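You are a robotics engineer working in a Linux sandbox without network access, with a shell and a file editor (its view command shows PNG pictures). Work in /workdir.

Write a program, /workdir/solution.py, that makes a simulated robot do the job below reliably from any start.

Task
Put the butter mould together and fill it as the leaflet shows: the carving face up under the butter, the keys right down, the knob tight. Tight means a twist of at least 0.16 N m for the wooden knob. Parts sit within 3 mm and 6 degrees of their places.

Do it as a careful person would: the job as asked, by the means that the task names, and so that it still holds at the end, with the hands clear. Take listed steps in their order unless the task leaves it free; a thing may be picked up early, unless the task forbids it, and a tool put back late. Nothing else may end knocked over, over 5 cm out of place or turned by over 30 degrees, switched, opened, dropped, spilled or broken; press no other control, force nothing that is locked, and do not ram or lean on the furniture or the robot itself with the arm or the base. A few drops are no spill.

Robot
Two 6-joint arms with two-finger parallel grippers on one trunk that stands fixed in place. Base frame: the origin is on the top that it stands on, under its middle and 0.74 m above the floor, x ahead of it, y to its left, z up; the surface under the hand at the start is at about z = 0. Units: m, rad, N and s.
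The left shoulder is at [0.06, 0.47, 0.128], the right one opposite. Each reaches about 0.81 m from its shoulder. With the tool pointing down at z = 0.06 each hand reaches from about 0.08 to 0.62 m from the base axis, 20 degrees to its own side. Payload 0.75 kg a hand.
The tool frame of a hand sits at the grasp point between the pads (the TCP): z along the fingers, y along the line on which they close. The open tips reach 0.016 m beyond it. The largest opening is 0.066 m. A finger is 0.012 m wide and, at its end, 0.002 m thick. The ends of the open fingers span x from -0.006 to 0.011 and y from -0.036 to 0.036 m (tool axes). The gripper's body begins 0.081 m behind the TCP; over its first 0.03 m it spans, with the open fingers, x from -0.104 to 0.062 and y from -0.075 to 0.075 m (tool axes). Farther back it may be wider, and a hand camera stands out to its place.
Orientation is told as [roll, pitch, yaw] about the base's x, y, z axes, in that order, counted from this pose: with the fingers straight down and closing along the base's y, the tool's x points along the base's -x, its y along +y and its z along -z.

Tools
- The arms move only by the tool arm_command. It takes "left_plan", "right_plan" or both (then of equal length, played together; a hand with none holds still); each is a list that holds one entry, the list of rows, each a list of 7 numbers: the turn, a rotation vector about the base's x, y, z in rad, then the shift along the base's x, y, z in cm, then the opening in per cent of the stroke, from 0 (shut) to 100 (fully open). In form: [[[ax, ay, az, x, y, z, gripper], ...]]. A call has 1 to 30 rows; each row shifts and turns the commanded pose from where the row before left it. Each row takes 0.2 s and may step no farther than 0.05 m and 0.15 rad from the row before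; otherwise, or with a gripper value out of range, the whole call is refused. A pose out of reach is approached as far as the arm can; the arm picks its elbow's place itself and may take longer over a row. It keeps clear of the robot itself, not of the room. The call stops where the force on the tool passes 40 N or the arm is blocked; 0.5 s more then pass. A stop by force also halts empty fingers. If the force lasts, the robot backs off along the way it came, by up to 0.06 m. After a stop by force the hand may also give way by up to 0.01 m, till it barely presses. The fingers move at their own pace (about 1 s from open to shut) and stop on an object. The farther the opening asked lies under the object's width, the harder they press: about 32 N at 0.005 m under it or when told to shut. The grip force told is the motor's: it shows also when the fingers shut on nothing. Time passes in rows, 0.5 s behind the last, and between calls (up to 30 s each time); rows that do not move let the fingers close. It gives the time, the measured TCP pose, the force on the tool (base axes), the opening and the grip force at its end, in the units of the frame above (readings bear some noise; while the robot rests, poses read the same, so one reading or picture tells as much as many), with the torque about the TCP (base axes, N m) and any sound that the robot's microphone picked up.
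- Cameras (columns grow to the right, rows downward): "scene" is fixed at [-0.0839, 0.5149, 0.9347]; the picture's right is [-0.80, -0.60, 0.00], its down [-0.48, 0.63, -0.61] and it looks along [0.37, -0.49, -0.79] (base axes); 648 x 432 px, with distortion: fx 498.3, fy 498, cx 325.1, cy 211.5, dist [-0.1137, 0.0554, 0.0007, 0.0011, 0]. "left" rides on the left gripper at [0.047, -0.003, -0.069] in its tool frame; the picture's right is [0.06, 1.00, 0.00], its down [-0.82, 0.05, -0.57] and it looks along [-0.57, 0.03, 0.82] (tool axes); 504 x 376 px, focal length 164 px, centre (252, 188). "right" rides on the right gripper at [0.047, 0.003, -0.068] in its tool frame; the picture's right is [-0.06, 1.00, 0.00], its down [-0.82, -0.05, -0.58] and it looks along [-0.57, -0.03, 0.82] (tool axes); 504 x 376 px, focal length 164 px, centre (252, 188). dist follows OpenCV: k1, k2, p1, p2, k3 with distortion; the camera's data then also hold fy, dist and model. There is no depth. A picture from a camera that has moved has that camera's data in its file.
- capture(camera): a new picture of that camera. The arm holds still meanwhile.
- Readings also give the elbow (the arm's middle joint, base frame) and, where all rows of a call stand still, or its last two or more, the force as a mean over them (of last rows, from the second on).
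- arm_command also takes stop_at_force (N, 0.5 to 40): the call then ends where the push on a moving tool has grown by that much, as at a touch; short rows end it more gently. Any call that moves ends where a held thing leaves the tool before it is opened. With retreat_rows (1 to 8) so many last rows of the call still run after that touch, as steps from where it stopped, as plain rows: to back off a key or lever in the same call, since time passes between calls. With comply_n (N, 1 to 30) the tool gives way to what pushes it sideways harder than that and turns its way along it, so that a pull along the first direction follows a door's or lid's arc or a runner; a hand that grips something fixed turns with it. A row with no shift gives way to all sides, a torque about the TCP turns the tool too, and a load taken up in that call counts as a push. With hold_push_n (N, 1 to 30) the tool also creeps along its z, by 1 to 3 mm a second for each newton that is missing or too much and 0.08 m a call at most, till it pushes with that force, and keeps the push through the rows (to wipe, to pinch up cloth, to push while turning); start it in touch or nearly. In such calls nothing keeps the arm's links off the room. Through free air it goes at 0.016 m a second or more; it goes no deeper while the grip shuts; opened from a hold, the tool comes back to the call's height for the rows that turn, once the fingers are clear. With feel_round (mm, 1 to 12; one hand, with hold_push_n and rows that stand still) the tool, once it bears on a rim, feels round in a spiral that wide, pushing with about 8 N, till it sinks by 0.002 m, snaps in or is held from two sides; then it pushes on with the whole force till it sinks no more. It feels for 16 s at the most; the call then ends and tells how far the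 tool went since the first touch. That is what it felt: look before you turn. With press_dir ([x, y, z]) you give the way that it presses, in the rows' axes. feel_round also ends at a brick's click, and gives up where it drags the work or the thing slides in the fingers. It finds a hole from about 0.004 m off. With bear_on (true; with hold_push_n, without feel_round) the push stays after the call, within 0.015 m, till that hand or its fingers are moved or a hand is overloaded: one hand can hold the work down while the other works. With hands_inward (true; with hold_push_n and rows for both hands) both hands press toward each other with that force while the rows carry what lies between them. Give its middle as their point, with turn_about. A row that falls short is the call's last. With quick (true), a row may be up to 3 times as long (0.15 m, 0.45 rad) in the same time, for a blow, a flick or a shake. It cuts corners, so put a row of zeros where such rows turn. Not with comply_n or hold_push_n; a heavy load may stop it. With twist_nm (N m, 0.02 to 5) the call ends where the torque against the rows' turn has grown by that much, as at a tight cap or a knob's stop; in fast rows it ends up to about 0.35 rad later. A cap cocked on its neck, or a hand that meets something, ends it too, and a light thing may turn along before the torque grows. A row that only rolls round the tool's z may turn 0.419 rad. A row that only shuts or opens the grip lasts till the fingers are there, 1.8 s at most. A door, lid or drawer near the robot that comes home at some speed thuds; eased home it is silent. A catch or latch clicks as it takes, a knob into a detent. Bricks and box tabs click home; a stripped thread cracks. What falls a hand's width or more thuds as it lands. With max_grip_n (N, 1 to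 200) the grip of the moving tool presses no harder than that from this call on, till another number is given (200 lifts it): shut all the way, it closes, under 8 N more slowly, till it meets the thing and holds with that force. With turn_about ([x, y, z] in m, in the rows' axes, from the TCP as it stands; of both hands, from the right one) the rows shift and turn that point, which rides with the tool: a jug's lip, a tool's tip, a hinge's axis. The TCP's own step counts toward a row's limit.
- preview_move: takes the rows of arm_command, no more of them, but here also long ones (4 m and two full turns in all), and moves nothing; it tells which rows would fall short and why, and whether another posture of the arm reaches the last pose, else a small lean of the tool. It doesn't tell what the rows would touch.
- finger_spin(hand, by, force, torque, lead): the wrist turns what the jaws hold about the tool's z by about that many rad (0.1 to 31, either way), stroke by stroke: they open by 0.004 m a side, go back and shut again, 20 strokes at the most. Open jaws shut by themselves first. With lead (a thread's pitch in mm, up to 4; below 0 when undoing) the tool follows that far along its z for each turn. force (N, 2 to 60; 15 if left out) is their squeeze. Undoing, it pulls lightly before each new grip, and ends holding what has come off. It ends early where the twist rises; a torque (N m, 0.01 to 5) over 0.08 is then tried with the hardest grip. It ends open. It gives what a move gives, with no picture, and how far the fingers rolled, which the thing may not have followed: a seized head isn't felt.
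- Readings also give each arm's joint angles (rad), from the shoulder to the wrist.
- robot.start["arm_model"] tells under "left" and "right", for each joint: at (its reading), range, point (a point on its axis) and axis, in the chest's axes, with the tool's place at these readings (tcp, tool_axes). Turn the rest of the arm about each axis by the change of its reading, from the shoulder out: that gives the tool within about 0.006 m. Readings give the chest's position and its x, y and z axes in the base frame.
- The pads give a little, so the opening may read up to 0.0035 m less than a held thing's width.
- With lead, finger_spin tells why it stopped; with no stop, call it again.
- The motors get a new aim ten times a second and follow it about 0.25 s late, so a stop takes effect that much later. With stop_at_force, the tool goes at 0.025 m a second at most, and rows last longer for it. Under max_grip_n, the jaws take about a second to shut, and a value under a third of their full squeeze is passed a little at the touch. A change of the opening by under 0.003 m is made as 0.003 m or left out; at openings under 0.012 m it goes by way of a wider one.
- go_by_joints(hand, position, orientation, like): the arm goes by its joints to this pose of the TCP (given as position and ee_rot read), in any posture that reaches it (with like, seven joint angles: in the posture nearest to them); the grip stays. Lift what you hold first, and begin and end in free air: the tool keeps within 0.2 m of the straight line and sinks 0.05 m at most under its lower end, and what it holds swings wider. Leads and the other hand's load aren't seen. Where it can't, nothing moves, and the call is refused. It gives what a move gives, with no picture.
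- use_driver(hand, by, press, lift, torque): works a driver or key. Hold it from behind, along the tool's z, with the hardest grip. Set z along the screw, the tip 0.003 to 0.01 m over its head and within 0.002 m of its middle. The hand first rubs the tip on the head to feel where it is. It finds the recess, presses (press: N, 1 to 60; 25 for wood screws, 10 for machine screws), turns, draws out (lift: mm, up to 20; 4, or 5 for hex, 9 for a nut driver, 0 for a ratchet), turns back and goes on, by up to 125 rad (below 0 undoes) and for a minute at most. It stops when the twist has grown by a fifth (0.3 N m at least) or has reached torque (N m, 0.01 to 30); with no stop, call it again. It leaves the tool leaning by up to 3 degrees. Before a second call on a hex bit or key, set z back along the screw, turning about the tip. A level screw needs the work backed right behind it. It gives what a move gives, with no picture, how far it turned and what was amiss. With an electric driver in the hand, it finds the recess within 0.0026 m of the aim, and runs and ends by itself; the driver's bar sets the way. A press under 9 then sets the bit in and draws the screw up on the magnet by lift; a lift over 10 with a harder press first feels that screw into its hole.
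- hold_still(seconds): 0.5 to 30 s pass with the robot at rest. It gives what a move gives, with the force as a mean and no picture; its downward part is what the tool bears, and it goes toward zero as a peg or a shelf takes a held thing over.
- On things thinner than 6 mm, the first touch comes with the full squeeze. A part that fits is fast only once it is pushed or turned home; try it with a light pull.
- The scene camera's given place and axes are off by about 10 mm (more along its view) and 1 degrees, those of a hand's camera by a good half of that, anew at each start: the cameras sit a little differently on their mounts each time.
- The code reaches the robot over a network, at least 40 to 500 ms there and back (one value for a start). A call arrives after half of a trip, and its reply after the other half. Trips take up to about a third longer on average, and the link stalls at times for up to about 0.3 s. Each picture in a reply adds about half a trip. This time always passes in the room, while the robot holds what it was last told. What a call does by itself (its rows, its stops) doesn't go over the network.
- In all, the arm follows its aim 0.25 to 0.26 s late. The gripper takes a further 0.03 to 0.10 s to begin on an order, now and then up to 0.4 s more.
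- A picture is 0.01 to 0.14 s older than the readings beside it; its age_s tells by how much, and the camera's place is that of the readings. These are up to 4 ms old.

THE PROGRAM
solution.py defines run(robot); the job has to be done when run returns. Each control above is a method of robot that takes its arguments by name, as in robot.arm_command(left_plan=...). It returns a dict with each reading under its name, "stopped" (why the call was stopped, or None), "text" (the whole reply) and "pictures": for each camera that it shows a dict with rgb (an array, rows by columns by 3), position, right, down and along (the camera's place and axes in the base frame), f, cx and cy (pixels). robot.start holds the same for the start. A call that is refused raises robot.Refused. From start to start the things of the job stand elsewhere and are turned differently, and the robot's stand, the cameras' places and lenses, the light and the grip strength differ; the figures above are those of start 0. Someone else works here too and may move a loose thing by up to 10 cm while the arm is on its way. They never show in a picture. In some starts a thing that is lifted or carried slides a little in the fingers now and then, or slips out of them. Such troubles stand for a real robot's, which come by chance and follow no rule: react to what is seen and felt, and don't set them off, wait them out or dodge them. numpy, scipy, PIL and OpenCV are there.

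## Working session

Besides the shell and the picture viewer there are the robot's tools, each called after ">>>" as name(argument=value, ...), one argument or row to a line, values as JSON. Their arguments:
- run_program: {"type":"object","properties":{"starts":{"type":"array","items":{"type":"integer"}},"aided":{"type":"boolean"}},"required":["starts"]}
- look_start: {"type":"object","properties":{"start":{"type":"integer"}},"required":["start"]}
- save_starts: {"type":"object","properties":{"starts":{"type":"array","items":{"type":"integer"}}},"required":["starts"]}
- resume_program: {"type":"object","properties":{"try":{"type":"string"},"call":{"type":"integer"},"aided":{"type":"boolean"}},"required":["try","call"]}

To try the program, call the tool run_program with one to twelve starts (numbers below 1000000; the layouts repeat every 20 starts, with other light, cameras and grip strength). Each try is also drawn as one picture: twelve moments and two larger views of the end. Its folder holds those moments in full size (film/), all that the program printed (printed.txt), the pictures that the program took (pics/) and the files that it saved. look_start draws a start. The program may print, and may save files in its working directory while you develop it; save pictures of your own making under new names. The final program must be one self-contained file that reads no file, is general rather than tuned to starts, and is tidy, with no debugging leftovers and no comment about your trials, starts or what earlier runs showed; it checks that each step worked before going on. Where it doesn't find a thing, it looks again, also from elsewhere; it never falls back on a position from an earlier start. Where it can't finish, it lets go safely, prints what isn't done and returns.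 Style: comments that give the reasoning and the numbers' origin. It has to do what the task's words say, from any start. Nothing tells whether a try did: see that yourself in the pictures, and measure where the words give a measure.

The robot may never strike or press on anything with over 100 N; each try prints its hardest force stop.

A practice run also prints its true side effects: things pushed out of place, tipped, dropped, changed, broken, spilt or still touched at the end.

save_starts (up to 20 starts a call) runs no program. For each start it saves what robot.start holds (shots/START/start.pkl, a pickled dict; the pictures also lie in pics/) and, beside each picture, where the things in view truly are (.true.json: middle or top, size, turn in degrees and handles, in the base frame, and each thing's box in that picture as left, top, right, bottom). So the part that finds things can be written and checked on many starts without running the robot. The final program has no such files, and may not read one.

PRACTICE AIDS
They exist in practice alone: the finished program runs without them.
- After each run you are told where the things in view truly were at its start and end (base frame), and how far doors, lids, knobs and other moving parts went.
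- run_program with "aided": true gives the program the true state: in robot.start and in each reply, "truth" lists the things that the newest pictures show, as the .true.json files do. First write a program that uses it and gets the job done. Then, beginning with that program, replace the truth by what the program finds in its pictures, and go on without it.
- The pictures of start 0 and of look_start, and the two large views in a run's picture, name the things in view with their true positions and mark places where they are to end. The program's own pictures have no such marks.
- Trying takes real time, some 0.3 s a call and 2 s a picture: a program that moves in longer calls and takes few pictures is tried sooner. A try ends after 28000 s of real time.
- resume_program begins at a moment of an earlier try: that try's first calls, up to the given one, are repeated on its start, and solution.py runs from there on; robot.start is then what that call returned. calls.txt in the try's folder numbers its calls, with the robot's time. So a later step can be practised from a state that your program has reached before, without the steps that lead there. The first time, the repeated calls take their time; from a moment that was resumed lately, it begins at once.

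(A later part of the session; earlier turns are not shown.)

```bash
cd /workdir && cat dev/g_hand.py
```

```text
# ---------------------------------------------------------------- the arms

class Trouble(Exception):
    """A step has not worked."""


class Hand:
    """An arm with its gripper and camera. Its methods take true poses, not those that the robot tells.

    The told ones are off by several mm and degrees. Offsets of the six joints, of the arm's base and
    of the camera on its mount explain that to about 0.3 mm; they are learnt from every picture.
    """
    CARRY = 0.135  # all that swings over the table stays this high: the mould is 0.116 with its presser
    JOINT_DOUBT = np.diag(np.r_[np.array([2, 1, 1, 3, 2.5, 1.5]) * DEG, np.array([12, 12, 5]) * MM] ** 2)

    def __init__(self, robot, side):
        self.robot, self.side = robot, side
        self.sign = 1 if side == "left" else -1
        self.chain = Chain(robot.start, side)
        self.errors = np.zeros(15)  # joints, base, mount
        self.doubt = block_diag(self.JOINT_DOUBT, spread(7, 0.8))
        self.leftover = np.zeros(6)  # what the newest picture showed beyond the errors
        self.opening = STROKE
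        self.load, self.hold = None, None  # the body in the fingers, and its pose in the tool's frame
        self._read(robot.start)
        self.aim = self.q
        self.lenses = [inv(self.chain.forward(self.q)[0]) @ View(robot.start["pictures"][side]).told]

    # ------------------------------------------------------------ where the hand is

    def _read(self, reply):
        told = pose(reply[self.side + "_position"],
                    Rotation.from_euler("xyz", reply[self.side + "_ee_rot"]).as_matrix() @ DOWN)
        # The joints' own readings are rounded more coarsely than the pose.
        self.q = self._joints(told, np.array(reply[self.side + "_joint angles"])[Chain.USED])
        self.width = reply[self.side + "_grip_width"]

    def _joints(self, told, near):
        q = self.chain.inverse(told, near)
        return near if q is None else q

    @property
    def lens(self):
        """The camera's told pose in the tool's frame."""
        first = self.lenses[0]
        return nudged(first, np.median([gap(T, first) for T in self.lenses], axis=0))

    @property
    def mount(self):
        """The camera's true pose in the tool's frame."""
        return nudged(self.lens, self.errors[9:])

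    def tool(self, q):
        return shifted(self.chain.forward(q + self.errors[:6])[0], self.errors[6:9])

    @property
    def T(self):
        return nudged(self.tool(self.q), self.leftover)

    def solve(self, T, near=None):
        """The joint readings at which the tool is at T, or None if the arm cannot work there."""
        target = shifted(nudged(T, -self.leftover), -self.errors[6:9])
        if near is None:
            out = target[:3, 3] - 0.2 * target[:3, 2] - self.chain.point[1]
            heading = np.arctan2(out[1], out[0])
            near = np.array([heading * self.chain.axis[0, 2], 0.2, 1.3, 0, 1.5, 0])
            twist = (inv(self.chain.forward(near)[0]) @ target)[:2, 0]
            near[5] = np.arctan2(twist[1], twist[0]) * np.sign(self.chain.axis[5] @ self.chain.tool[:3, 2])
        q = self.chain.inverse(target, near + self.errors[:6])
        if q is None:
            return None
        q = wrap(q - self.errors[:6])
        inside = np.all((q > self.chain.range[:, 0] + 0.03) & (q < self.chain.range[:, 1] - 0.03))
        # With the elbow or the wrist almost straight, small steps need large turns of the joints.
        return q if inside and q[2] > 0.3 and q[4] > 0.2 else None

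    # ------------------------------------------------------------ moving

    def _lead(self, q, way):
        """How far the joints' aims must be ahead for them to get to q, moving that way (-1 to 1).

        Weight makes them sag and friction holds them back, the shoulder the more the farther the arm
        reaches out. The numbers (mrad) come from driving each joint to and fro in eight postures.
        """
        reach = -self.chain.forward(q)[1][2, 1]
        sag = np.array([2, -48 * reach, -4.5, 0.5, -3, 2])
        play = np.array([2, 5 + 27 * reach, 6.5, 3, 5, 2])
        return (sag + play * way) * 1e-3

    def _follow(self, path, rest=3, **options):
        """Leads the joints through path. The rows of rest let the soft arm catch up."""
        rows, last, behind = [], self.chain.forward(self.aim)[0], self.q
        for q in path:
            way = np.clip((q - behind) / 0.004, -1, 1)
            behind = q - 0.004 * way
            self.aim = q + self._lead(q, way)
            T = self.chain.forward(self.aim)[0]
            step = gap(T, last)
            parts = int(max(norm(step[:3]) / 0.048, norm(step[3:]) / 0.145)) + 1
            rows += [np.r_[step[3:], 100 * step[:3]] / parts] * parts
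            last = T
        self._send(rows + [np.zeros(6)] * rest, **options)

    def sync(self):
        """Gives the arm an aim outright, in free air: rows only add to its aim, which it never tells."""
        self.aim = self.q + self._lead(self.q, 0)
        T = self.chain.forward(self.aim)[0]
        turn = Rotation.from_matrix(T[:3, :3] @ DOWN).as_euler("xyz")
        self._read(self.robot.go_by_joints(hand=self.side, position=T[:3, 3].tolist(), orientation=turn.tolist(),
                                           like=np.insert(self.aim, 2, 0).tolist()))

    def _send(self, rows, **options):
        rows = [[*map(float, row), float(100 * self.opening / STROKE)] for row in rows]
        for i in range(0, len(rows), 30):
            reply = self.robot.arm_command(**{self.side + "_plan": [rows[i:i + 30]]}, **options)
            self._read(reply)
            if reply["stopped"]:
                self.aim = self.q
                raise Trouble(f"the {self.side} arm was stopped: {reply['stopped']}")

    def _reach(self, T, near=None):
        q = self.solve(T, near)
        if q is None:
            raise Trouble(f"the {self.side} arm cannot reach {T[:3, 3].round(2)}")
        return q

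    def raised(self, q, height):
        """q with the shoulder lifted till fingers and load are at least that high, which never leaves the reach."""
        q, points = q.copy(), apply(self.hold, self.load.shape.probes) if self.load else TIP[None]
        for _ in range(3):
            q[1] += max(height - apply(self.tool(q), points)[:, 2].min(), 0) / self.chain.forward(q)[1][2, 1]
        return q

    def travel(self, T):
        """Rises, swings over joint by joint and sinks to T; the way up from both ends must be clear."""
        goal = self._reach(T)
        stops = [self.q, self.raised(self.q, self.CARRY), self.raised(goal, self.CARRY), goal]
        path = []
        for leg, (a, b) in enumerate(zip(stops, stops[1:])):
            count = int(max(norm(gap(self.tool(a), self.tool(b))[:3]) / 0.025, np.abs(b - a).max() / 0.11)) + 2
            for share in (1 - np.cos(np.pi * np.arange(1, count + 1) / count)) / 2:
                if norm(b - a) > 1e-3:
                    path.append(self.raised(a + share * (b - a), self.CARRY if leg == 1 else 0))
        self._follow(path)

    def move(self, *poses, pace=0.008, rest=2, **options):
        """Goes straight from pose to pose, by about pace in each row; it ends within about 1 mm."""
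        path, here = [self.q], self.T
        for T in poses:
            step = gap(T, here)
            count = int(max(norm(step[:3]) / pace, norm(step[3:]) * 0.1 / pace)) + 1
            for i in range(count):
                path.append(self._reach(nudged(here, step * (i + 1) / count), path[-1]))
            here = T
        self._follow(path[1:], rest, **options)

    def bring(self, *poses, **options):
        """Moves the load through these poses of its own."""
        self.move(*[T @ inv(self.hold) for T in poses], **options)

    def grip(self, opening, **options):
        self.opening = min(opening, STROKE)
        self._send([np.zeros(6)] * 2, **options)

    # ------------------------------------------------------------ seeing

    def fingers(self, T, width, shapes=FINGERS):
        return [Body(shape, T @ pose(Y * s * width / 2)) for s, shape in zip((-1, 1), shapes)]

    def capture(self):
        view = View(self.robot.capture(camera=self.side)["pictures"][self.side])
        self.lenses.append(inv(self.chain.forward(self.q)[0]) @ view.told)
        # The arm creeps on after a move, so the picture's own pose is the newer reading.
        view.q = self.q = self._joints(view.told @ inv(self.lens), self.q)
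        view.width = self.width
        return view

    def mask(self, view, load=False):
        """Marks where the fingers, and with load also what they hold, hide the room."""
        tool = view.T @ inv(self.mount)
        near = self.fingers(tool, view.width) + ([Body(self.load.shape, tool @ self.hold)] if load else [])
        view.blind = view.covered(near)
        view.blind[318:] = True  # the fingers' carriage

    def find_mount(self, views):
        """Finds how the camera sits, from where it sees the open fingers."""
        # The room changes from picture to picture, so the brightest of each pixel leaves only them dark.
        grey = np.sort([v.rgb.mean(2) for v in views], axis=0)[-2].clip(0, 110)
        view = copy.copy(views[0])
        view.load(np.dstack([grey] * 3))
        view.T, doubt = self.lens, self.doubt[9:, 9:]
        tips = self.fingers(np.eye(4), view.width, FINGERTIPS)
        doubt = best_fit(view, doubt, [view], tips, 24, guesses=scatter(view.T, doubt, 7))[1]
        self.errors[9:], self.doubt[9:, 9:] = gap(view.T, self.lens), doubt + spread(0.4, 0.15)

    def expect(self, view):
        """Puts the view where the errors say it is. Returns how it depends on them, and its covariance."""
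        tool, J = self.chain.forward(view.q + self.errors[:6])
        view.T = shifted(tool, self.errors[6:9]) @ self.mount
        J[:3] += np.cross(J[3:].T, tool[:3, :3] @ self.mount[:3, 3]).T
        H = np.c_[J, np.eye(6, 3), np.kron(np.eye(2), tool[:3, :3])]
        return H, H @ self.doubt @ H.T + spread(0.5, 0.15)

    def learn(self, view, doubt):
        """Corrects the errors by the view's fitted pose, which has this covariance (a Kalman step)."""
        seen = view.T
        H, expected = self.expect(view)
        gain = self.doubt @ H.T @ np.linalg.inv(expected)
        self.errors = self.errors + gain @ gap(seen, view.T)
        self.doubt = self.doubt - gain @ (expected - doubt) @ gain.T
        # The errors drift with posture and load, so old pictures must slowly lose their say.
        self.doubt[:9, :9] += self.JOINT_DOUBT * 0.015 ** 2
        view.T = seen
        self.trust(view)

    def trust(self, view):
        """Takes the view's fitted pose as the truth for the moves that follow."""
        self.leftover = gap(view.T @ inv(self.mount), self.tool(view.q))
```

```bash
cd /workdir && cat dev/g_bench.py
```

```text
# ---------------------------------------------------------------- where everything is

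STANDING = spread([4, 4, 0.01], [0.01, 0.01, 3])  # a thing that stands flat at a known height
LYING = spread([5, 5, 3], [1.5, 1.5, 5])  # a loose thing, which may also rest on a tray's edge
MATCH = 0.5  # right fits have a support of 0.6 to 0.9, wrong ones under 0.4
TRAY_TOP = 10 * MM
# From these places a hand sees the plinth (the first two) and all of its own tray: how far ahead of
# the plinth and to the hand's own side of it, how high, and the tool's yaw and lean toward the middle.
OUTLOOKS = [(-0.02, 0.09, 0.21, 0, 20), (0, 0.10, 0.19, -90, 10), (0.025, 0.28, 0.19, -90, 0),
            (-0.065, 0.25, 0.20, 0, 0), (0.055, 0.23, 0.19, 0, 5), (0, 0.19, 0.19, 90, 10),
            (0.065, 0.42, 0.19, 0, 0), (0.025, 0.46, 0.19, -90, 0), (-0.065, 0.44, 0.20, 0, 0)]
MIDDLE = np.array([0.33, 0, 0])  # of the space that both arms reach


class Bench:
    """The things on the table, and the hands whose cameras keep track of them."""

    def __init__(self, robot):
        self.left, self.right = self.hands = Hand(robot, "left"), Hand(robot, "right")
        self.bodies = []

    def add(self, shape, T, name):
        self.bodies.append(Body(shape, T, name))
        return self.bodies[-1]

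    def register(self, hand, view, unsure=(), guesses=()):
        """Finds the view's true pose from the things that it shows, and lets the hand learn from it."""
        known = [b for b in self.bodies if b not in unsure and b is not hand.load]
        expected = hand.expect(view)[1]
        told, sigma = view.T, np.sqrt(np.diag(expected))
        reach = min(3 + 2.5 * view.f * (sigma[3:].max() + sigma[:3].max() / 0.2), 24)
        guesses = [*guesses, *scatter(told, expected, 5 * (reach > 12))]
        view.score, doubt = best_fit(view, expected, [view], known, reach, unsure, guesses)
        if view.score < MATCH:
            view.T = told
            return False
        hand.learn(view, doubt)
        return True

    def find(self, shape, views, centre, radius, yaws, levels, doubt=LYING, ignore=None):
        """The best match for a shape that runs into no known thing, with its support."""
        others = [b for b in self.bodies if b is not ignore]
        best = 0.0, None
        for z in levels:
            for T in likely_poses(shape, views, centre, radius, z, yaws, 3, others):
                body = Body(shape, T)
                fit(views, [body], {body: doubt}, 5, others)
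                if all(clearance(body, other) > -4 * MM for other in others):
                    best = max(best, (support(views, [body], others), body.T), key=lambda t: t[0])
            if best[0] > 0.7:
                break
        return best

    def park(self, hand):
        hand.travel(pose([0.26, hand.sign * 0.47, 0.22], DOWN))

    def glance(self, hand, centre, outlook):
        ahead, aside, height, yaw, lean = outlook
        R = rot(X * -hand.sign * lean * DEG) @ rot(Z * hand.sign * yaw * DEG) @ DOWN
        hand.travel(pose([centre[0] + ahead, centre[1] + hand.sign * aside, height], R))
        view = hand.capture()
        hand.mask(view)
        return view

    def spot_plinth(self, hand, views):
        """The first fix, made while a camera may lean 6 degrees more than told.

        Returns the support, the plinth's pose, the view that showed it best and that view's pose.
        """
        best = 0.0, None
        for view in views:
            expected = hand.expect(view)[1]
            told = view.T
            for roll, pitch in np.ndindex(3, 3):
                view.T = leaning = nudged(told, np.array([0, 0, 0, roll - 1, pitch - 1, 0]) * 4 * DEG)
                body = Body(PLINTH, likely_poses(PLINTH, [view], MIDDLE, 0.2, 0, np.arange(-15, 16, 3) * DEG, 1)[0])
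                view.T = told
                fit([view], [body], {view: expected, body: STANDING * 10 ** 2}, 12, guess={view: leaning})
                best = max(best, (support([view], [body], few=60), body.T, view, view.T), key=lambda t: t[0])
            if best[0] > 0.66:  # all of the outline and both slots
                break
        return best

    def survey(self):
        """Finds the plinth roughly, then has each hand look over its half of the table."""
        for hand in self.hands:
            hand.sync()
            self.park(hand)
        for first in self.hands:
            score, T = self.spot_plinth(first, (self.glance(first, MIDDLE, o) for o in OUTLOOKS[:3]))[:2]
            if score > 0.57:
                break
            self.park(first)
        else:
            raise Trouble("the plinth was not found")
        views = {}
        for hand in sorted(self.hands, key=lambda h: h is not first):
            views[hand] = [self.glance(hand, T[:3, 3], outlook) for outlook in OUTLOOKS]
            self.park(hand)
        self.map_table(views)

    def map_table(self, views):
        for hand in self.hands:
            hand.find_mount(views[hand])
            for view in views[hand]:
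                hand.mask(view)
        first_doubt = {hand: hand.doubt.copy() for hand in self.hands}
        fixes = [self.spot_plinth(hand, views[hand][:4]) for hand in self.hands]
        self.plinth = self.add(PLINTH, max(fixes, key=lambda t: t[0])[1], "plinth")
        for hand, (_, T, view, seen_from) in zip(self.hands, fixes):
            self.register(hand, view, guesses=[self.plinth.T @ inv(T) @ seen_from])
        self.mould = [self.plinth]
        self.trays = []
        for hand, shape in zip(self.hands, (MOULD_TRAY, BUTTER_TRAY)):
            good = [v for v in views[hand][:5] if self.register(hand, v)]
            score, T = self.find(shape, good, apply(self.plinth.T, hand.sign * 0.3 * Y), 0.1,
                                 yaw_of(self.plinth.T) + np.arange(-10, 11) * DEG, [0], STANDING)
            if score < 0.4:
                raise Trouble(f"the {hand.side} tray was not found")
            self.trays.append(self.add(shape, T, "tray"))
        self.sides = [self.add(SIDE_BOARD, self.trays[0].T @ pose(np.r_[p, 10] * MM), "side board") for p in RAILS]
        self.keys = [self.add(KEY, self.trays[1].T @ pose(np.r_[p, 10] * MM), "key") for p in HOLDERS]
        self.leaflet = Body(LEAFLET, self.plinth.T @ pose(0.2 * X), "leaflet")
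        every = views[self.left] + views[self.right]
        for second in (False, True):
            for hand in self.hands:
                hand.doubt = first_doubt[hand].copy() if second else hand.doubt
                for view in views[hand]:
                    self.register(hand, view)
            good = [v for v in every if v.score >= MATCH]
            fit(good, self.bodies, {**{v: spread(1, 0.3) for v in good}, **{b: STANDING for b in self.bodies[1:]}}, 4)
            if not second:
                self.find_loose(views)
        fit(good, [self.leaflet], {self.leaflet: spread([10, 20, 0.01], [0.01, 0.01, 2])}, 16, self.bodies)

    def find_loose(self, views):
        found = []
        for name, shape, side in (("end board", END_BOARD, 0), ("end board", END_BOARD, 0), ("carved block", BLOCK, 0),
                                  ("butter", BUTTER, 1), ("presser", PRESSER, 1), ("knob", KNOB, 1)):
            good = [v for v in views[self.hands[side]] if v.score >= MATCH]
            score, T = self.find(shape, good, self.trays[side].T[:3, 3], 0.26, yaws_of(shape), (TRAY_TOP, 0))
            found.append(self.add(shape, T, name))
            found[-1].score = score
        *self.ends, self.block, self.butter, self.presser, self.knob = found

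    def check_hold(self, hand, view):
        """Finds how the load lies in the fingers. It can pivot between them, and slide along them."""
        load = hand.load
        hand.expect(view)
        tool = view.T @ inv(hand.mount)
        load.T = held = tool @ hand.hold
        axes, tips = held[:3, :3], apply(tool, TIP) - held[:3, 3]
        others = [b for b in self.bodies if b.home is not None]
        usual, before = load.score, support([view], [load], others)
        load.score = best_fit(load, spread([0.4, 0.7, 0.7], [2, 0.7, 0.7], axes, tips), [view], [load], 6, others)[0]
        if load.score < usual - 0.12:
            load.T = held
            slides = [shifted(held, axes @ [0, y, z] * MM) for y in (-5, 0, 5) for z in (4, 0, -4, -8, -12, -16)]
            load.score = best_fit(load, spread([0.5, 6, 8], [6, 1, 1], axes, tips), [view], [load], 8, others, slides)[0]
        # What the picture does not show would wander if every fit were taken.
        if load.score > before + 0.015:
            hand.hold = inv(tool) @ load.T

    def look(self, hand, focus=None, anchor=None):
        """Takes a picture and updates the hand's pose, its load's, and those of the bodies in focus.

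        focus maps these to their covariances. anchor is the body that the next move must fit.
        """
        focus, load = focus or {}, hand.load
        view = hand.capture()
        hand.mask(view)
        if load:
            self.check_hold(hand, view)
            seen = inv(hand.mount) @ hand.hold
            hand.mask(view, load=True)
        self.register(hand, view, unsure=list(focus))
        others = [b for b in self.bodies if b is not load]
        guess = {b: b.T for b in focus}
        for body in focus:
            body.T = body.T if body.home is None else body.home
        if anchor:
            fit([view], [anchor, *focus], {view: spread(0.7, 0.2), **focus}, 4,
                [b for b in others if b is not anchor and b not in focus], guess)
            hand.trust(view)
        elif focus:
            fit([view], list(focus), focus, 6, [b for b in others if b not in focus])
        for body in focus:
            body.score = support([view], [body], [b for b in others if b is not body])
        if load:
            hand.hold, load.T = hand.mount @ seen, view.T @ seen
        return view


def yaws_of(shape):
    return [0.0] if shape is KNOB else np.arange(-90, 90, 4) * DEG
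```

```bash
cd /workdir && cat dev/g_job.py dev/x_dev.py dev/x_knob.py dev/build.py
```

```text
# ---------------------------------------------------------------- the job

class Grasp:
    """How a part is taken, across its x: the width there and the fingertips' height on it (mm).

    view gives a cost for the camera's pose in the part's frame; along lists places along the part's y,
    turns the turns (degrees) after which the part looks the same.
    """

    def __init__(self, width, height, opening, view, along=(0,), turns=(0, 180), force=200, tip=TIP):
        self.width, self.height, self.opening = width * MM, height * MM, opening * MM
        self.view, self.along, self.turns, self.force, self.tip = view, along, turns, force, tip

    def pose(self, flip, tilt, along=0):
        R = rot(X * tilt) @ rot(Z * flip * np.pi / 2) @ DOWN
        return pose(Y * along * MM + Z * self.height - R @ self.tip, R)


def from_aside(camera):
    """From 55 mm to one side, the camera sees past a part to its foot."""
    return max(55 - abs(camera[1, 3]) / MM, 0) / 10


def with_an_end(camera):
    """Only an end shows where a side board is along its length; the picture spans 49 degrees up and down."""
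    ends = apply(inv(camera), np.array([[0, -90, 62], [0, 90, 62]]) * MM)
    return max(np.arctan2(-ends[:, 1], ends[:, 2]).max() / DEG - 43, 0)


GRASPS = {END_BOARD: Grasp(56, 56, 66, from_aside), BLOCK: Grasp(54.6, 4, 66, lambda camera: 0),
          SIDE_BOARD: Grasp(12, 45, 30, with_an_end, along=(-30, -20, -10, 10, 20, 30)),
          KEY: Grasp(19, 59, 36, from_aside, turns=[0]), BUTTER: Grasp(52, 26, 66, from_aside, force=4.5),
          PRESSER: Grasp(22, 20, 40, from_aside), 
          KNOB: Grasp(36, 18, 56, lambda camera: 0, turns=range(0, 360, 30), tip=TIP * Z)}
SEATED = spread([0.5, 0.5, 0.2], [1, 0.7, 1])  # about its place, for a part of the mould


def back(T, distance):
    """The tool's pose T, drawn back along the fingers."""
    return T @ pose(-distance * Z)


class Job(Bench):
    STANDOFF = 0.06

    def place(self, x, y, z, yaw=0.0):
        """A pose on the plinth: mm from the middle of its top."""
        return self.plinth.T @ pose(np.array([x, y, z + 22]) * MM, yaw=yaw)

    # ------------------------------------------------------------ choosing a grasp

    def strain(self, hand, poses, opening, body):
        """A cost for going through these poses of the tool: infinite if one is out of reach or not clear."""
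        cost, q = 0.0, None
        for T in poses:
            q = hand.solve(T, q)
            if q is None:
                return np.inf
            cost = max(cost, 20 * (0.75 - q[2]) + 0.0, 10 * (np.abs(q[[3, 5]]) - hand.chain.range[[3, 5], 1] + 0.3).max())
        gripper = [b for T in poses for b in (*hand.fingers(T, opening), Body(PALM, T))]
        room = min(clearance(a, b) for a in gripper for b in (*self.bodies, self.leaflet) if b is not body)
        return cost + max(8 - room / MM, 0) / 3 if room > 0 else np.inf

    def plan(self, hand, body, routes, tilts=range(-45, 46, 5)):
        """The best (cost, turn of the part's own axes, grasp, route) for taking it along one of the routes."""
        grasp, best = GRASPS[body.shape], (np.inf, None, None, None)
        options = [(grasp.pose(flip, tilt * DEG, along), (tilt / 30) ** 2 + abs(along) / 30)
                   for flip in (-1, 1) for tilt in tilts for along in grasp.along]
        options = [(G, cost + grasp.view(G @ hand.mount)) for G, cost in options]
        for G, cost in sorted(options, key=lambda option: option[1]):
            if cost >= best[0]:
                break
            there, route = min(((self.strain(hand, [Q @ G for Q in route], grasp.width + 8 * MM, body), route)
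                                for route in routes), key=lambda t: t[0])
            for turn in np.array(grasp.turns) * DEG:
                if cost + there < best[0]:
                    T = body.T @ pose(yaw=turn) @ G
                    here = self.strain(hand, [T, back(T, self.STANDOFF), shifted(T, 0.04 * Z)], grasp.opening, body)
                    best = min(best, (cost + there + here, turn, G, route), key=lambda t: t[0])
        return best

    # ------------------------------------------------------------ taking and leaving

    def pick(self, hand, body, routes, **options):
        grasp = GRASPS[body.shape]
        cost, turn, G, route = self.plan(hand, body, routes, **options)
        if cost == np.inf:
            raise Trouble(f"no way to take the {body.name}")
        body.T = body.T @ pose(yaw=turn)
        hand.opening = grasp.opening
        hand.travel(back(body.T @ G, self.STANDOFF))
        self.look(hand, {body: spread([2, 2, 0.7], [0.5, 0.5, 2])})
        hand.move(back(body.T @ G, 0.025))
        self.look(hand, {body: spread([1, 1, 0.5], [0.3, 0.3, 1])})
        hand.move(body.T @ G, pace=0.005)
        hand.grip(0, max_grip_n=grasp.force)
        hand.load, hand.hold = body, inv(hand.T) @ body.T
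        hand.hold[1, 3] = 0
        body.score = 0.75
        hand.move(shifted(hand.T, 0.035 * Z), pace=0.006)
        self.look(hand)
        return route

    def release(self, hand, home, play=10 * MM):
        body = hand.load
        body.T = body.home = home
        hand.grip(hand.width + play)
        hand.load = None
        hand.move(back(hand.T, 0.045))
        self.inspect(hand)

    def watch(self, hand):
        """A look at the mould and what has been put into it."""
        return self.look(hand, {b: SEATED for b in self.bodies if b.home is not None}, self.plinth)

    def inspect(self, hand):
        """Looks at the mould from above, with its length across the picture."""
        for lean in range(0, 50, 5):
            R = rot(X * -hand.sign * lean * DEG) @ DOWN
            T = pose(self.place(-5, 0, 80)[:3, 3] - 0.06 * R[:, 2], R)
            q = hand.solve(T)
            if q is not None and q[2] > 0.7:
                break
        hand.opening = STROKE
        hand.travel(T)
        self.watch(hand)

    def enter(self, hand, mouth, way, point=np.zeros(3), shift=np.zeros(3)):
        """Pecks at an opening till the load's point has gone in, and returns the aim's correction.

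        mouth() gives the load's pose at the opening, which it enters along way. The openings leave
        0.5 to 1 mm to each side, and the arm scatters by 0.5 mm, however finely it is told to move.
        So it tries, and shifts its aim by the miss; being soft, it presses on a rim with 5 N or so.
        """
        for depth in np.linspace(4.5, 7, 16) * MM:
            T = mouth()
            hand.bring(shifted(T, shift + depth * way), pace=0.0025)
            miss = apply(T, point) - apply(hand.T @ hand.hold, point)
            self.watch(hand)
            if (apply(hand.load.T, point) - apply(mouth(), point)) @ way > 1.8 * MM:
                return shift
            shift = shift + 0.5 * (miss - way * (miss @ way))
            hand.bring(shifted(mouth(), shift - 6 * MM * way), rest=1)
        raise Trouble(f"the {hand.load.name} does not go in")

    def hover(self, hand, where):
        """Comes down to the load's pose where(), checking on the way."""
        hand.travel(shifted(where(), 0.022 * Z) @ inv(hand.hold))
        self.watch(hand)
        hand.bring(where(), pace=0.005)
        self.watch(hand)

    # ------------------------------------------------------------ the leaflet's steps

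    def set_end_board(self, side):
        hand, goal = self.left, self.place(0, side * SLOT_Y, -8)
        routes = [[goal, shifted(goal, 0.025 * Z)]]
        body = min((b for b in self.ends if b.home is None), key=lambda b: self.plan(hand, b, routes)[0])
        self.pick(hand, body, routes)
        self.hover(hand, lambda: shifted(goal, 0.015 * Z))
        shift = self.enter(hand, lambda: shifted(goal, 8 * MM * Z), -Z)
        hand.bring(shifted(goal, shift - MM * Z), pace=0.0025)
        self.watch(hand)
        self.release(hand, goal)

    def lay_block(self):
        """Tilted, the block passes between the end boards with 2 mm to spare at each end."""
        hand, goal = self.left, self.place(0, 0, 0)

        def tilted(angle, height):
            low = 49.4 * abs(np.sin(angle * DEG))
            return goal @ pose(Z * (height + low + 6) * MM, rot(X * angle * DEG)) @ pose(-6 * MM * Z)

        routes = [[tilted(a, 68), tilted(a, 30), tilted(a, 4), tilted(a / 2, 3), goal] for a in (-22, 22)]
        route = self.pick(hand, self.block, routes)
        self.hover(hand, lambda: route[0])
        for T in (*route[1:4], shifted(goal, -MM * Z)):
            hand.bring(T, pace=0.005)
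            self.watch(hand)
        self.release(hand, goal)

    def slide_side_board(self, side):
        """Led in askew, the board takes one tenon first; that end board then yields as it seeks the other."""
        hand, goal = self.left, self.place(side * 34, 0, 0)
        way = -side * goal[:3, 0]
        routes = [[goal, self.place(side * 82, 0, 0), self.place(side * 82, 0, 30)]]
        body = min((b for b in self.sides if b.home is None), key=lambda b: self.plan(hand, b, routes)[0])
        self.pick(hand, body, routes)
        second, first = sorted(self.ends, key=lambda b: b.T[1, 3])

        def tenon(end):
            """Where the tenon ends: x and y on the plinth, in mm."""
            tips = apply(inv(self.plinth.T) @ end.T, np.array([[-64, 0, 40], [64, 0, 40]]) * MM)
            return max(tips, key=lambda p: side * p[0])[:2] / MM

        def facing(end, askew, out=0, height=0.2):
            """The board's pose with its mortise at this tenon's end, the other mortise askew mm farther out."""
            x, y = tenon(end)
            mortise = np.sign(y) * SLOT_Y
            yaw = side * askew / (2 * mortise)
            return self.place(x + side * out, y, height, yaw) @ pose(np.array([side * 6, -mortise, 0]) * MM)

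        self.hover(hand, lambda: facing(first, 8, 7, 8))
        # Pressed onto the plinth, the board turns level in the fingers, and its height is known.
        hand.bring(facing(first, 8, 7, -4), pace=0.004)
        view = self.watch(hand)
        hand.mask(view)
        body.T = pose(body.T[:3, 3] * [1, 1, 0] + goal[2, 3] * Z, yaw=yaw_of(body.T))
        fit([view], [body], {body: STANDING}, 3)
        hand.hold = inv(hand.T) @ body.T
        hand.bring(facing(first, 8, 9, 3), facing(first, 8, 7), pace=0.003)
        shift = np.zeros(3)
        for end, askew in ((first, 8), (second, -7)):
            point = np.array([0, np.sign(tenon(end)[1]) * SLOT_Y, 0]) * MM
            shift = self.enter(hand, lambda: facing(end, askew), way, point, shift)
        for x in (52, 43, 35, 33, 33, 33):
            T = self.place(side * x, (tenon(first)[1] + tenon(second)[1]) / 4, 0.2)
            hand.bring(shifted(T, shift), pace=0.003)
            shift = shift + 0.5 * (T - hand.T @ hand.hold)[:3, 3]
            self.watch(hand)
            if (goal - body.T)[:3, 3] @ way < 0.7 * MM:
                break
        self.release(hand, goal)

    def drive_key(self, side, end):
        hand = self.right
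        turn = 0 if side > 0 else np.pi
        goal = self.place(side * 49.5, end * SLOT_Y, 8, turn)
        board = max(self.ends, key=lambda b: end * b.T[1, 3])
        routes = [[goal, goal @ pose([5 * MM, 0, 0.045])]]
        body = min((b for b in self.keys if b.home is None), key=lambda b: self.plan(hand, b, routes)[0])
        self.pick(hand, body, routes)

        def mouth():
            slots = apply(inv(self.plinth.T) @ board.T, np.array([[-50.5, 0, 50], [50.5, 0, 50]]) * MM)
            return self.place(*max(slots, key=lambda p: side * p[0]) / MM - [0, 0, 22], turn)

        self.hover(hand, lambda: mouth() @ pose([4 * MM, 0, 0.009]))
        shift = self.enter(hand, mouth, -Z)
        for depth in (18, 30, 38):
            hand.bring(shifted(mouth(), shift - depth * MM * Z), pace=0.004)
            self.watch(hand)
        self.release(hand, goal)

    def drop_butter(self):
        hand, goal = self.right, self.place(0, 0, 12)
        low = self.place(0, 0, 41)
        self.pick(hand, self.butter, [[low, self.place(0, 0, 75)]])
        self.hover(hand, lambda: self.place(0, 0, 69))
        shift = self.enter(hand, lambda: self.place(0, 0, 62), -Z)
        hand.bring(shifted(low, shift), pace=0.004)
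        self.watch(hand)
        self.release(hand, goal, 6 * MM)

    def lay_presser(self):
        hand, goal = self.right, self.place(0, 0, 50)
        self.pick(hand, self.presser, [[goal, self.place(0, 0, 75)]])
        self.hover(hand, lambda: self.place(0, 0, 69))
        shift = self.enter(hand, lambda: self.place(0, 0, 62), -Z)
        hand.bring(shifted(goal, shift - MM * Z), pace=0.004)
        self.watch(hand)
        self.release(hand, goal)

    def hand_over(self, hand, body):
        """Stands a part on the free table in front of the plinth, where both arms reach it."""
        spots = [self.place(-135, y, -22, yaw * DEG) for y in (-40, 0, 40) for yaw in range(0, 360, 45)]
        spot = self.pick(hand, body, [[T, shifted(T, 0.04 * Z)] for T in spots])[0]
        self.hover(hand, lambda: shifted(spot, 8 * MM * Z))
        hand.bring(shifted(spot, -1.5 * MM * Z), pace=0.003)
        self.watch(hand)
        hand.grip(GRASPS[body.shape].opening)
        hand.load = None
        hand.move(back(hand.T, 0.045))
        self.look(hand, {body: spread([1, 1, 0.5], [0.3, 0.3, 1])})
        self.park(hand)

    def screw_knob(self):
        """The wrist turns the knob, so the hand must stand upright over the stud."""
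        body = self.knob
        routes = [[self.place(0, 0, z, yaw * DEG) for z in (84, 110)] for yaw in range(0, 360, 30)]
        hand = max(self.hands, key=lambda h: h.sign * self.plinth.T[1, 3])
        if self.plan(hand, body, routes, [0])[0] == np.inf:
            self.hand_over(self.right, body)
        R = self.pick(hand, body, routes, tilts=[0])[0][:3, :3]

        def stud():
            return pose(apply(self.presser.T, 44 * MM * Z), R)

        self.hover(hand, lambda: shifted(stud(), 7 * MM * Z))
        self.CHECK(hand, stud)

    def steps(self):
        return [("survey", self.survey),
                ("far end board", lambda: self.set_end_board(-1)),
                ("near end board", lambda: self.set_end_board(1)),
                ("carved block", self.lay_block),
                ("front side board", lambda: self.slide_side_board(1)),
                ("back side board", lambda: self.slide_side_board(-1)),
                ("park", lambda: self.park(self.left)),
                *[("key", lambda s=s, e=e: self.drive_key(s, e)) for e in (1, -1) for s in (1, -1)],
                ("butter", self.drop_butter),
                ("presser", self.lay_presser),
                ("knob", self.screw_knob)]
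# ---- development shim: logs, checkpoints
import pickle, io, os, time, traceback, json
CFG = json.load(open('/workdir/dev/cfg.json')) if os.path.exists('/workdir/dev/cfg.json') else {}
np.set_printoptions(linewidth=200, suppress=True, precision=2)
LOG = dict(views=[], lines=[], calls=0, truth=None, t=0, label='')
def note(*a):
    LOG['lines'].append(f"[{LOG['calls']} {LOG['t']:.0f}s] " + ' '.join(str(x) for x in a))
class Proxy:
    def __init__(s, robot): s.r = robot; s.start = robot.start; s.Refused = robot.Refused
    def __getattr__(s, name):
        def call(**k):
            try: r = getattr(s.r, name)(**k)
            except s.r.Refused as e: note('REFUSED', name, e); raise
            LOG['calls'] += 1; LOG['t'] = r.get('t', LOG['t']); LOG['reply'] = r
            if r.get('truth') is not None: LOG['truth'] = r['truth']
            if r.get('stopped'): note('STOPPED', name, r['stopped'])
            if r.get('sound') or 'ound' in r.get('text', '').replace('round', ''): note('SOUND', r.get('sound'), [l for l in r['text'].split('\n') if 'ound' in l])
            if name not in ('arm_command', 'capture'): note(name, k, r['text'][:700].replace('\n', ' | '))
            return r
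        return call
def _names(): return {id(v): k for k, v in globals().items() if isinstance(v, (Shape, type)) and k[0] != '_' and (isinstance(v, Shape) or v.__module__ == __name__)}
def dumps(o):
    N = _names(); f = io.BytesIO()
    class P(pickle.Pickler):
        def persistent_id(s, x): return 'ROBOT' if isinstance(x, Proxy) else N.get(id(x))
    P(f).dump(o); return f.getvalue()
def loads(b, robot=None):
    class U(pickle.Unpickler):
        def persistent_load(s, k): return robot if k == 'ROBOT' else globals()[k]
    return U(io.BytesIO(b)).load()
def rel(job, T):
    A = inv(job.plinth.T) @ T; R = A[:3, :3]
    if R[0, 0] < 0: R = R @ rot(Z * np.pi)
    return f'{A[:3, 3] / MM - [0, 0, 22]} {rotvec(R) / DEG}'
def wrap_method(cls, name, after):
    f = getattr(cls, name)
    def g(s, *a, **k):
        r = f(s, *a, **k); after(s, r, *a, **k); return r
    setattr(cls, name, g)
def keep(job, hand, view, tag=''):
    LOG['views'].append(dict(rgb=view.rgb, T=view.T, told=view.told, q=view.q, f=view.f, blind=np.packbits(view.blind), side=hand.side, width=view.width, call=LOG['calls'], label=LOG['label'] + tag,
        bodies=[(b.shape, b.T, b.name) for b in job.bodies], load=job.bodies.index(hand.load) if hand.load else None, hold=hand.hold, mount=hand.mount, lens=hand.lens, truth=LOG['truth']))
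def _look(s, view, hand, focus=None, anchor=None, **k):
    keep(s, hand, view)
    o = f'look#{len(LOG["views"]) - 1} {view.score:.2f} left {hand.leftover * 1000}'
    if hand.load: o += f'\n      load {hand.load.score:.2f} at {rel(s, hand.load.T)} tips {apply(inv(hand.hold), TIP) / MM} {rotvec(hand.hold[:3, :3].T @ GRASPS[hand.load.shape].pose(np.sign(hand.hold[0, 1]) * -1, 0)[:3, :3].T) / DEG}'
    for b in focus or {}:
        if b.home is None: o += f'\n      {b.name} {b.score:.2f} at {rel(s, b.T)}'
        elif b.shape is END_BOARD or not hand.load: o += f'\n      {b.name[0]} {b.score:.2f} at {gap(b.T, b.home) / np.repeat([MM, DEG], 3)}'
    note(o)
def install():
    wrap_method(Bench, 'look', _look)
    wrap_method(Bench, 'glance', lambda s, v, hand, *a: keep(s, hand, v, ' glance'))
    wrap_method(Job, 'plan', lambda s, r, hand, body, *a, **k: note('plan', hand.side, body.name, f'{r[0]:.2f}', r[1], None if r[2] is None else f'z {r[2][:3, 2]} x {r[2][:3, 0]}'))
    def _mv(s, r, *T, n='', **k):
        p = s.hold[:3, 3] if s.load else TIP
        note(n, s.side[0], 'off', (apply(s.T, p) - apply(T[-1], p)) / MM, gap(s.T, T[-1])[3:] / DEG, f'q2 {s.q[2]:.2f}', 'F', LOG['reply'].get(s.side + '_contact_force'))
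    for n in ('travel', 'move'): wrap_method(Hand, n, lambda s, r, *T, n=n, **k: _mv(s, r, *T, n=n))
    wrap_method(Job, 'enter', lambda s, r, *a, **k: note('entered', r))
    wrap_method(Hand, 'grip', lambda s, r, o, **k: note('grip', o, '->', s.width, LOG['reply'].get(s.side + '_grasp_force')))
def run(robot):
    install(); robot = Proxy(robot); first = 0; checks = {}
    try:
        if CFG.get('resume'):
            old = pickle.load(open(f"/workdir/runs/{CFG['resume']}/checks.pkl", 'rb')); first = CFG['first']
            job = loads(old[first][1], robot); LOG['calls'] = old[first][0]
            checks = {k: v for k, v in old.items() if k < first}
        else:
            job = Job(robot)
        for i, (name, step) in enumerate(job.steps()):
            if i < first: continue
            checks[i] = (LOG['calls'], dumps(job)); LOG['label'] = name
            if i >= CFG.get('last', 99): break
            note('=====', i, name); t = time.process_time(); step()
            print(i, name, 'from call', checks[i][0], 'to', LOG['calls'], f"t {LOG['t']:.0f} cpu {time.process_time() - t:.0f}")
            if i == 0:
                for b in job.bodies: note(b.name, rel(job, b.T), getattr(b, 'score', ''))
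            checks[i + 1] = (LOG['calls'], dumps(job))
    except Exception:
        note(traceback.format_exc()); print(traceback.format_exc()[-600:])
    open('log.txt', 'w').write('\n'.join(LOG['lines']) + '\n'); open('views.pkl', 'wb').write(dumps(LOG['views'])); pickle.dump(checks, open('checks.pkl', 'wb'))
def _check(s, hand, stud):
    shift=np.zeros(3)
    for i in range(3):
        T=stud();hand.bring(shifted(T,shift-4*MM*Z),pace=0.0025);miss=(T-hand.T@hand.hold)[:3,3];s.watch(hand)
        off=(hand.load.T-stud())[:3,3];note('off',off/MM)
        if off[2]<-0.0015 or norm(off[:2])<0.0007: break
        shift+=0.5*miss*[1,1,0];hand.bring(shifted(stud(),shift+6*MM*Z),rest=1)
    for i in range(CFG.get('spins',4)):
        r=hand.robot.finger_spin(hand=hand.side,by=6.3,force=15,torque=0.22,lead=CFG.get('lead',15)/10);hand._read(r)
        if hand.load: hand.load.home=hand.load.T;hand.load=None
        s.look(hand,{s.knob:spread([1,1,4],[1,1,1])},s.plinth)
Job.CHECK=_check
import sys,os,json
parts=['g_geom','g_shape','g_models','g_vision','g_hand','g_bench','g_job']
s=''.join(open(f'/workdir/dev/{p}.py').read() for p in parts if os.path.exists(f'/workdir/dev/{p}.py'))
cfg={}
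for a in sys.argv[1:]:
    if '=' in a:
        k,v=a.split('=');cfg[k]=int(v) if v.lstrip('-').isdigit() else v
    else: s+='\n\n'+open(f'/workdir/dev/{a}.py').read()
s=s.replace("CFG = json.load(open('/workdir/dev/cfg.json')) if os.path.exists('/workdir/dev/cfg.json') else {}",f'CFG = {cfg!r}')
open('/workdir/solution.py','w').write(s);compile(s,'solution.py','exec');print(s.count('\n'),'lines')
```

```bash
cd /workdir && cat dev/lg.py dev/show.py dev/lib.py dev/t10.py dev/t13.py; ls runs; ls runs/023*; ls start0/pics
```

```text
import sys,glob,re
# lg.py run step[,step] [maxlines] : compact log of steps
f=(glob.glob(f'/workdir/runs/{sys.argv[1]}/log.txt')+glob.glob(f'/workdir/runs/{sys.argv[1]}*/log.txt'))[0];steps=sys.argv[2].split(',');on=False;out=[]
for l in open(f).read().split('\n'):
    m=re.search(r'===== (\d+)',l)
    if m: on=m.group(1) in steps
    if on:
        l=re.sub(r'\[(\d+) \d+s\]',r'\1',l);l=re.sub(r' +',' ',l).replace('[ ','[').replace(' ]',']')
        l=re.sub(r"-?\d+\.\d\d+",lambda m:m.group(0) if m.string[m.end():m.end()+3] in (" at"," le") else f"{float(m.group(0)):.1f}",l) if 'fine' not in sys.argv else l
        if 'left [' in l and 'all' not in sys.argv: l=l[:l.index(' left [')]
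        if l.startswith(' ') and out and not l.startswith(' File'): out[-1]+=' |'+l
        else: out.append(l)
a=[x for x in sys.argv[3:] if ':' in x]
if a: i,j=a[0].split(':');out=out[int(i) if i else None:int(j) if j else None]
if 'looks' in sys.argv: out=[l for l in out if ' move ' not in l and ' travel ' not in l]
print('\n'.join(l[:260] for l in out))
exec(open('/workdir/dev/lib.py').read())
# show.py run idx,idx [scale] [crop x0,y0,x1,y1] [raw]
V=load_views(sys.argv[1]);idx=[int(i) for i in sys.argv[2].split(',')];sc=float(sys.argv[3]) if len(sys.argv)>3 else 1.3
crop=tuple(map(int,sys.argv[4].split(','))) if len(sys.argv)>4 and ',' in sys.argv[4] else None
ims=[];lab=[]
for i in idx:
    v=V[i];finger_blind(v)
    if 'both' in sys.argv: ims.append(overlay(v,[],sc,crop));lab.append('')
    ims.append(overlay(v,[] if 'raw' in sys.argv else v.bodies,sc,crop));lab.append(f"{i} {v.e['label']}")
grid(ims,cols=max(1,min(len(ims),int(1990//ims[0].shape[1]) if 'both' not in sys.argv else 2)),labels=lab)
import pickle,sys,os
for _f in ('g_geom','g_shape','g_models','g_vision','g_hand','g_bench','g_job'):
  if os.path.exists(f'/workdir/dev/{_f}.py'):
    exec(compile(open(f'/workdir/dev/{_f}.py').read(),_f,'exec'))
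from PIL import Image,ImageDraw
np.set_printoptions(linewidth=200,suppress=True,precision=2)
def truth_bodies(things):
    out=[]
    M={'mould plinth':PLINTH,'end board':END_BOARD,'side board':SIDE_BOARD,'walnut key':KEY,'carved block':BLOCK,'butter block':BUTTER,'presser plate':PRESSER,'wooden knob':KNOB,'mould board':MOULD_TRAY,'butter board':BUTTER_TRAY}
    for t in things:
        if t['name'] in M:
            c=t['centre'];out.append(Body(M[t['name']],pose([c[0],c[1],t['foot_top_z'][0]],yaw=(t['yaw']+90)*DEG),t['name']))
    return out
def start_truth(s):
    import json
    return json.load(open(f'/workdir/shots/{s%20}/pics/000_scene.true.json'))['things']
def overlay(view,bodies,scale=2,crop=None,gamma=0.8,sp=2.5,blind=False):
    a=(255*(view.rgb/255.)**gamma).astype(np.uint8)
    if blind: a=np.where(view.blind[...,None],a//2+np.array([60,0,0],np.uint8),a)
    x0,y0,x1,y1=crop or (0,0,*view.size)
    im=Image.fromarray(a).crop((x0,y0,x1,y1)).resize((int((x1-x0)*scale),int((y1-y0)*scale)),Image.BICUBIC);d=ImageDraw.Draw(im)
    for b in bodies:
        e=Edges(view,b,[o for o in bodies if o is not b],sp)
        for (u,v) in (e.uv+0.5-[x0,y0])*scale: d.rectangle([u-0.5,v-0.5,u+0.5,v+0.5],fill=(0,255,255))
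    return np.array(im)
def grid(ims,out='/workdir/pics/a.png',cols=2,labels=None):
    H=max(i.shape[0] for i in ims);W=max(i.shape[1] for i in ims)
    im=Image.new('RGB',(W*cols,H*((len(ims)+cols-1)//cols)))
    for i,a in enumerate(ims):
        p=Image.fromarray(a)
        if labels is not None: ImageDraw.Draw(p).text((4,4),str(labels[i]),fill=(255,255,0))
        im.paste(p,((i%cols)*W,(i//cols)*H))
    im.save(out)
def dark_mask(v):
    g=cv2.GaussianBlur(v.rgb,(0,0),1.5).astype(int)
    m=((g.max(2)<75)&(g[...,0]-g[...,2]<12))|(g.max(2)<35)
    m=cv2.morphologyEx(m.astype(np.uint8),cv2.MORPH_OPEN,np.ones((7,7)))
    n,l=cv2.connectedComponents(m);keep=set(l[:,0])|set(l[:,-1])|set(l[-1]);keep.discard(0)
    return cv2.dilate(np.isin(l,list(keep)).astype(np.uint8),np.ones((7,7)))>0
def load_cams(runs=('007_start1','007_start15','007_start18')):
    out=[]
    for r in runs:
        P=pickle.load(open(f'/workdir/runs/{r}/cams.pkl','rb'));B=truth_bodies(start_truth(P['s']));V=[]
        for e in P['views']:
            v=View(e['pic']);v.T=e['T'];v.blind=dark_mask(v);v.hand=e['hand'];v.sharp=not(P['s']==18 and e['hand']=='left');V.append(v)
        out.append((B,V))
    return out
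def ortho(items,o,a,b,ra,rb,px=6,top=6,lift=1.5,tick=10):
    """items: (view, body, all bodies); plane o+u*a+v*b in the body's frame (mm); seen from the side of a x b"""
    o,a,b=(np.array(t,float) for t in(o,a,b));n=np.cross(a,b)
    U,W=np.meshgrid(np.arange(ra[0],ra[1],1/px)+.5/px,np.arange(rb[1],rb[0],-1/px)-.5/px)
    L=(o+U[...,None]*a+W[...,None]*b)*MM;c=[]
    for v,body,B in items:
        cen=apply(body.T,L.mean((0,1)));d=v.T[:3,3]-cen;cs=unit(d)@body.T[:3,:3]@n
        uv,dep=v.project(apply(body.T,L[::20,::20].reshape(-1,3)))
        if cs>0.25 and v.sharp and v.shows(uv,dep).mean()>0.6: c.append((cs**0.8/norm(d),v,body,B))
    c.sort(key=lambda t:-t[0]);acc=0;wt=1e-9
    for s,v,body,B in c[:top]:
        P=apply(body.T,L);uv,dep=v.project(P);im=cv2.remap(v.rgb.astype(np.float32),uv.astype(np.float32),None,cv2.INTER_CUBIC)
        w=v.shows(uv,dep).astype(np.float32);Ps=apply(body.T,L[::4,::4]+n*lift*MM);hid=np.zeros(Ps.shape[:2],bool)
        for ob in B:
            if ob.shape not in (MOULD_TRAY,BUTTER_TRAY) or body is ob: hid|=ob.hides(v.T[:3,3],Ps.reshape(-1,3)).reshape(hid.shape)
        w=w*(1.001-cv2.resize(hid.astype(np.float32),w.shape[::-1]))*s**4
        acc=acc+im*w[...,None];wt=wt+w
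    im=np.clip(acc/wt[...,None],0,255);lo,hi=np.percentile(im,[0.5,99.5]);im=(255*np.clip((im-lo)/(hi-lo),0,1)**0.7).astype(np.uint8)
    p=Image.fromarray(im);d=ImageDraw.Draw(p)
    for u in range(int(np.ceil(ra[0]/tick))*tick,int(ra[1]),tick):
        d.text(((u-ra[0])*px+2,0),str(u),fill=(0,255,255))
        for w in range(int(np.ceil(rb[0]/tick))*tick,int(rb[1]),tick):
            x,y=(u-ra[0])*px,(rb[1]-w)*px;d.line([x-2,y,x+2,y],fill=(0,255,255));d.line([x,y-2,x,y+2],fill=(0,255,255));d.text((0,y-5),str(w),fill=(0,255,255))
    return np.array(p)
class Fake:
    def __init__(s,start): s.start=start
def fake(s): return Fake(pickle.load(open(f'/workdir/shots/{s%20}/start.pkl','rb')))
def survey_data(run):
    P=pickle.load(open(f'/workdir/runs/{run}/log.pkl','rb'));H={s:Hand(Fake(P['start']),s) for s in('left','right')};V={'left':[],'right':[]}
    for e in P['log']:
        T=e['told'];v=View(dict(rgb=e['rgb'],f=e['f'],cx=252,cy=188,position=T[:3,3],right=T[:3,0],down=T[:3,1],along=T[:3,2]));v.q=e['q'];v.width=0.066;v.hand=H[e['side']];V[e['side']].append(v);H[e['side']].lenses=[e['lens']]
    return P,H,V
_src=open('/workdir/dev/x_dev.py').read()
exec(_src[_src.index('import pickle'):_src.index('def install')])
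import glob
def rundir(run):
    run=str(run)
    return run if os.path.isdir(run) else (glob.glob(f'/workdir/runs/{run}')+glob.glob(f'/workdir/runs/{run}*'))[0]
def load_views(run):
    out=[]
    for e in loads(open(rundir(run)+'/views.pkl','rb').read()):
        T=e['told'];v=View(dict(rgb=e['rgb'],f=e['f'],cx=252,cy=188,position=T[:3,3],right=T[:3,0],down=T[:3,1],along=T[:3,2]))
        v.T=e['T'];v.q=e['q'];v.width=e['width'];v.e=e;v.blind=np.unpackbits(e['blind']).reshape(v.blind.shape)>0
        v.bodies=[Body(*b) for b in e['bodies']];out.append(v)
    return out
def load_job(run,i): return loads(pickle.load(open(rundir(run)+'/checks.pkl','rb'))[i][1])
def finger_blind(v):
    h=Hand.__new__(Hand);h.lenses=[v.e['mount']];h.errors=np.zeros(15);h.mask(v)
def plot(series,w=640,h=260,title='',xy=False):
    im=Image.new('RGB',(w,h),'white');d=ImageDraw.Draw(im);cols=['red','blue','green','orange','purple','black']
    S=[(np.asarray(s[0],float),np.asarray(s[1],float)) if xy else (np.arange(len(s)),np.asarray(s,float)) for s in series]
    x0,x1=min(s[0].min() for s in S),max(s[0].max() for s in S);y0,y1=min(s[1].min() for s in S),max(s[1].max() for s in S)
    f=lambda x,y:(35+(x-x0)/(x1-x0+1e-9)*(w-45),h-15-(y-y0)/(y1-y0+1e-9)*(h-30))
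    for y in np.linspace(y0,y1,5): d.line([f(x0,y),f(x1,y)],fill=(220,220,220));d.text((0,f(x0,y)[1]-5),f'{y:.1f}',fill='black')
    for x in np.linspace(x0,x1,5): d.text((f(x,y0)[0]-12,h-12),f'{x:.1f}',fill='black')
    for (x,y),c in zip(S,cols*5):
        P=[f(a,b) for a,b in zip(x,y)];d.line(P,fill=c)
        for p in P: d.rectangle([p[0]-1,p[1]-1,p[0]+1,p[1]+1],fill=c)
    d.text((50,0),title,fill='black');return np.array(im)
exec(open('/workdir/dev/lib.py').read())
import time
for run in sys.argv[1:]:
    s=int(run.split('start')[1]);V=[v for v in load_views(run) if 'glance' in v.e['label']][-18:];t=time.time()
    B=Job(fake(s));views={}
    for h in B.hands:
        views[h]=[v for v in V if v.e['side']==h.side];h.lenses=[views[h][-1].e['lens']]
        if run<'015': views[h]=[views[h][i] for i in (0,1,5,4,3,2,7,6,8)]
    try: B.map_table(views)
    except Trouble as e: print(s,e);continue
    TB=truth_bodies(start_truth(s));A=TB[0].T@inv(B.plinth.T)
    o=f'{s} {time.time()-t:.0f}s plinth {gap(B.plinth.T,TB[0].T)[[0,1,5]]*1000} views {np.min([v.score for v in V]):.2f} {np.median([v.score for v in V]):.2f} leaf {(A@B.leaflet.T)[:2,3]*1000-[0,TB[0].T[1,3]*1000]}\n  '
    for b in B.bodies[1:3]+B.bodies[-6:]:
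        T=A@b.T;tb=min([t for t in TB if t.shape is b.shape],key=lambda t:norm(t.T[:3,3]-T[:3,3]));d=(T[:3,3]-tb.T[:3,3])*1000
        o+=f" {b.name[:4]} {getattr(b,'score',0):.2f} {d[0]:.1f},{d[1]:.1f},{d[2]:.1f},{wrap(yaw_of(T)-yaw_of(tb.T),np.pi)/DEG:.1f}°"
    print(o,flush=True)
exec(open('/workdir/dev/lib.py').read())
V=load_views('022_start1');ims=[]
for v in V: v.sharp=True;finger_blind(v)
for i in (82,93,104):
    v=V[i]
    if v.e['load'] is None: print(i,'no load');continue
    b=v.bodies[v.e['load']];s=np.sign(apply(inv(b.T),v.T[:3,3])[1]);v.blind[:]=False
    ims.append(ortho([(v,b,[])],[0,s*3.5,0],[-s,0,0],[0,0,1],(-15,15),(-5,77),px=10,tick=5))
grid(ims,cols=4)
002_start18
003_start18
004_start18
005_start15
006_start1
006_start15
006_start3
007_start1
007_start15
007_start18
008_start1
009_start1
010_start1
011_start1
012_start1
013_start0
013_start1
013_start2
013_start3
013_start4
013_start5
013_start6
013_start7
013_start8
013_start9
014_start1
014_start15
014_start9
015_start1
015_start15
015_start9
016_start1
016_start2
017_start1
018_start1
018_start15
018_start2
019_start1
020_start1
020_start2
021_start1
021_start15
022_start1
022_start15
023_start1
calls.txt
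checks.pkl
film
film.png
log.txt
pics
printed.txt
solution.py
views.pkl
000_left.json
000_left.png
000_right.json
000_right.png
000_scene.json
000_scene.png
```

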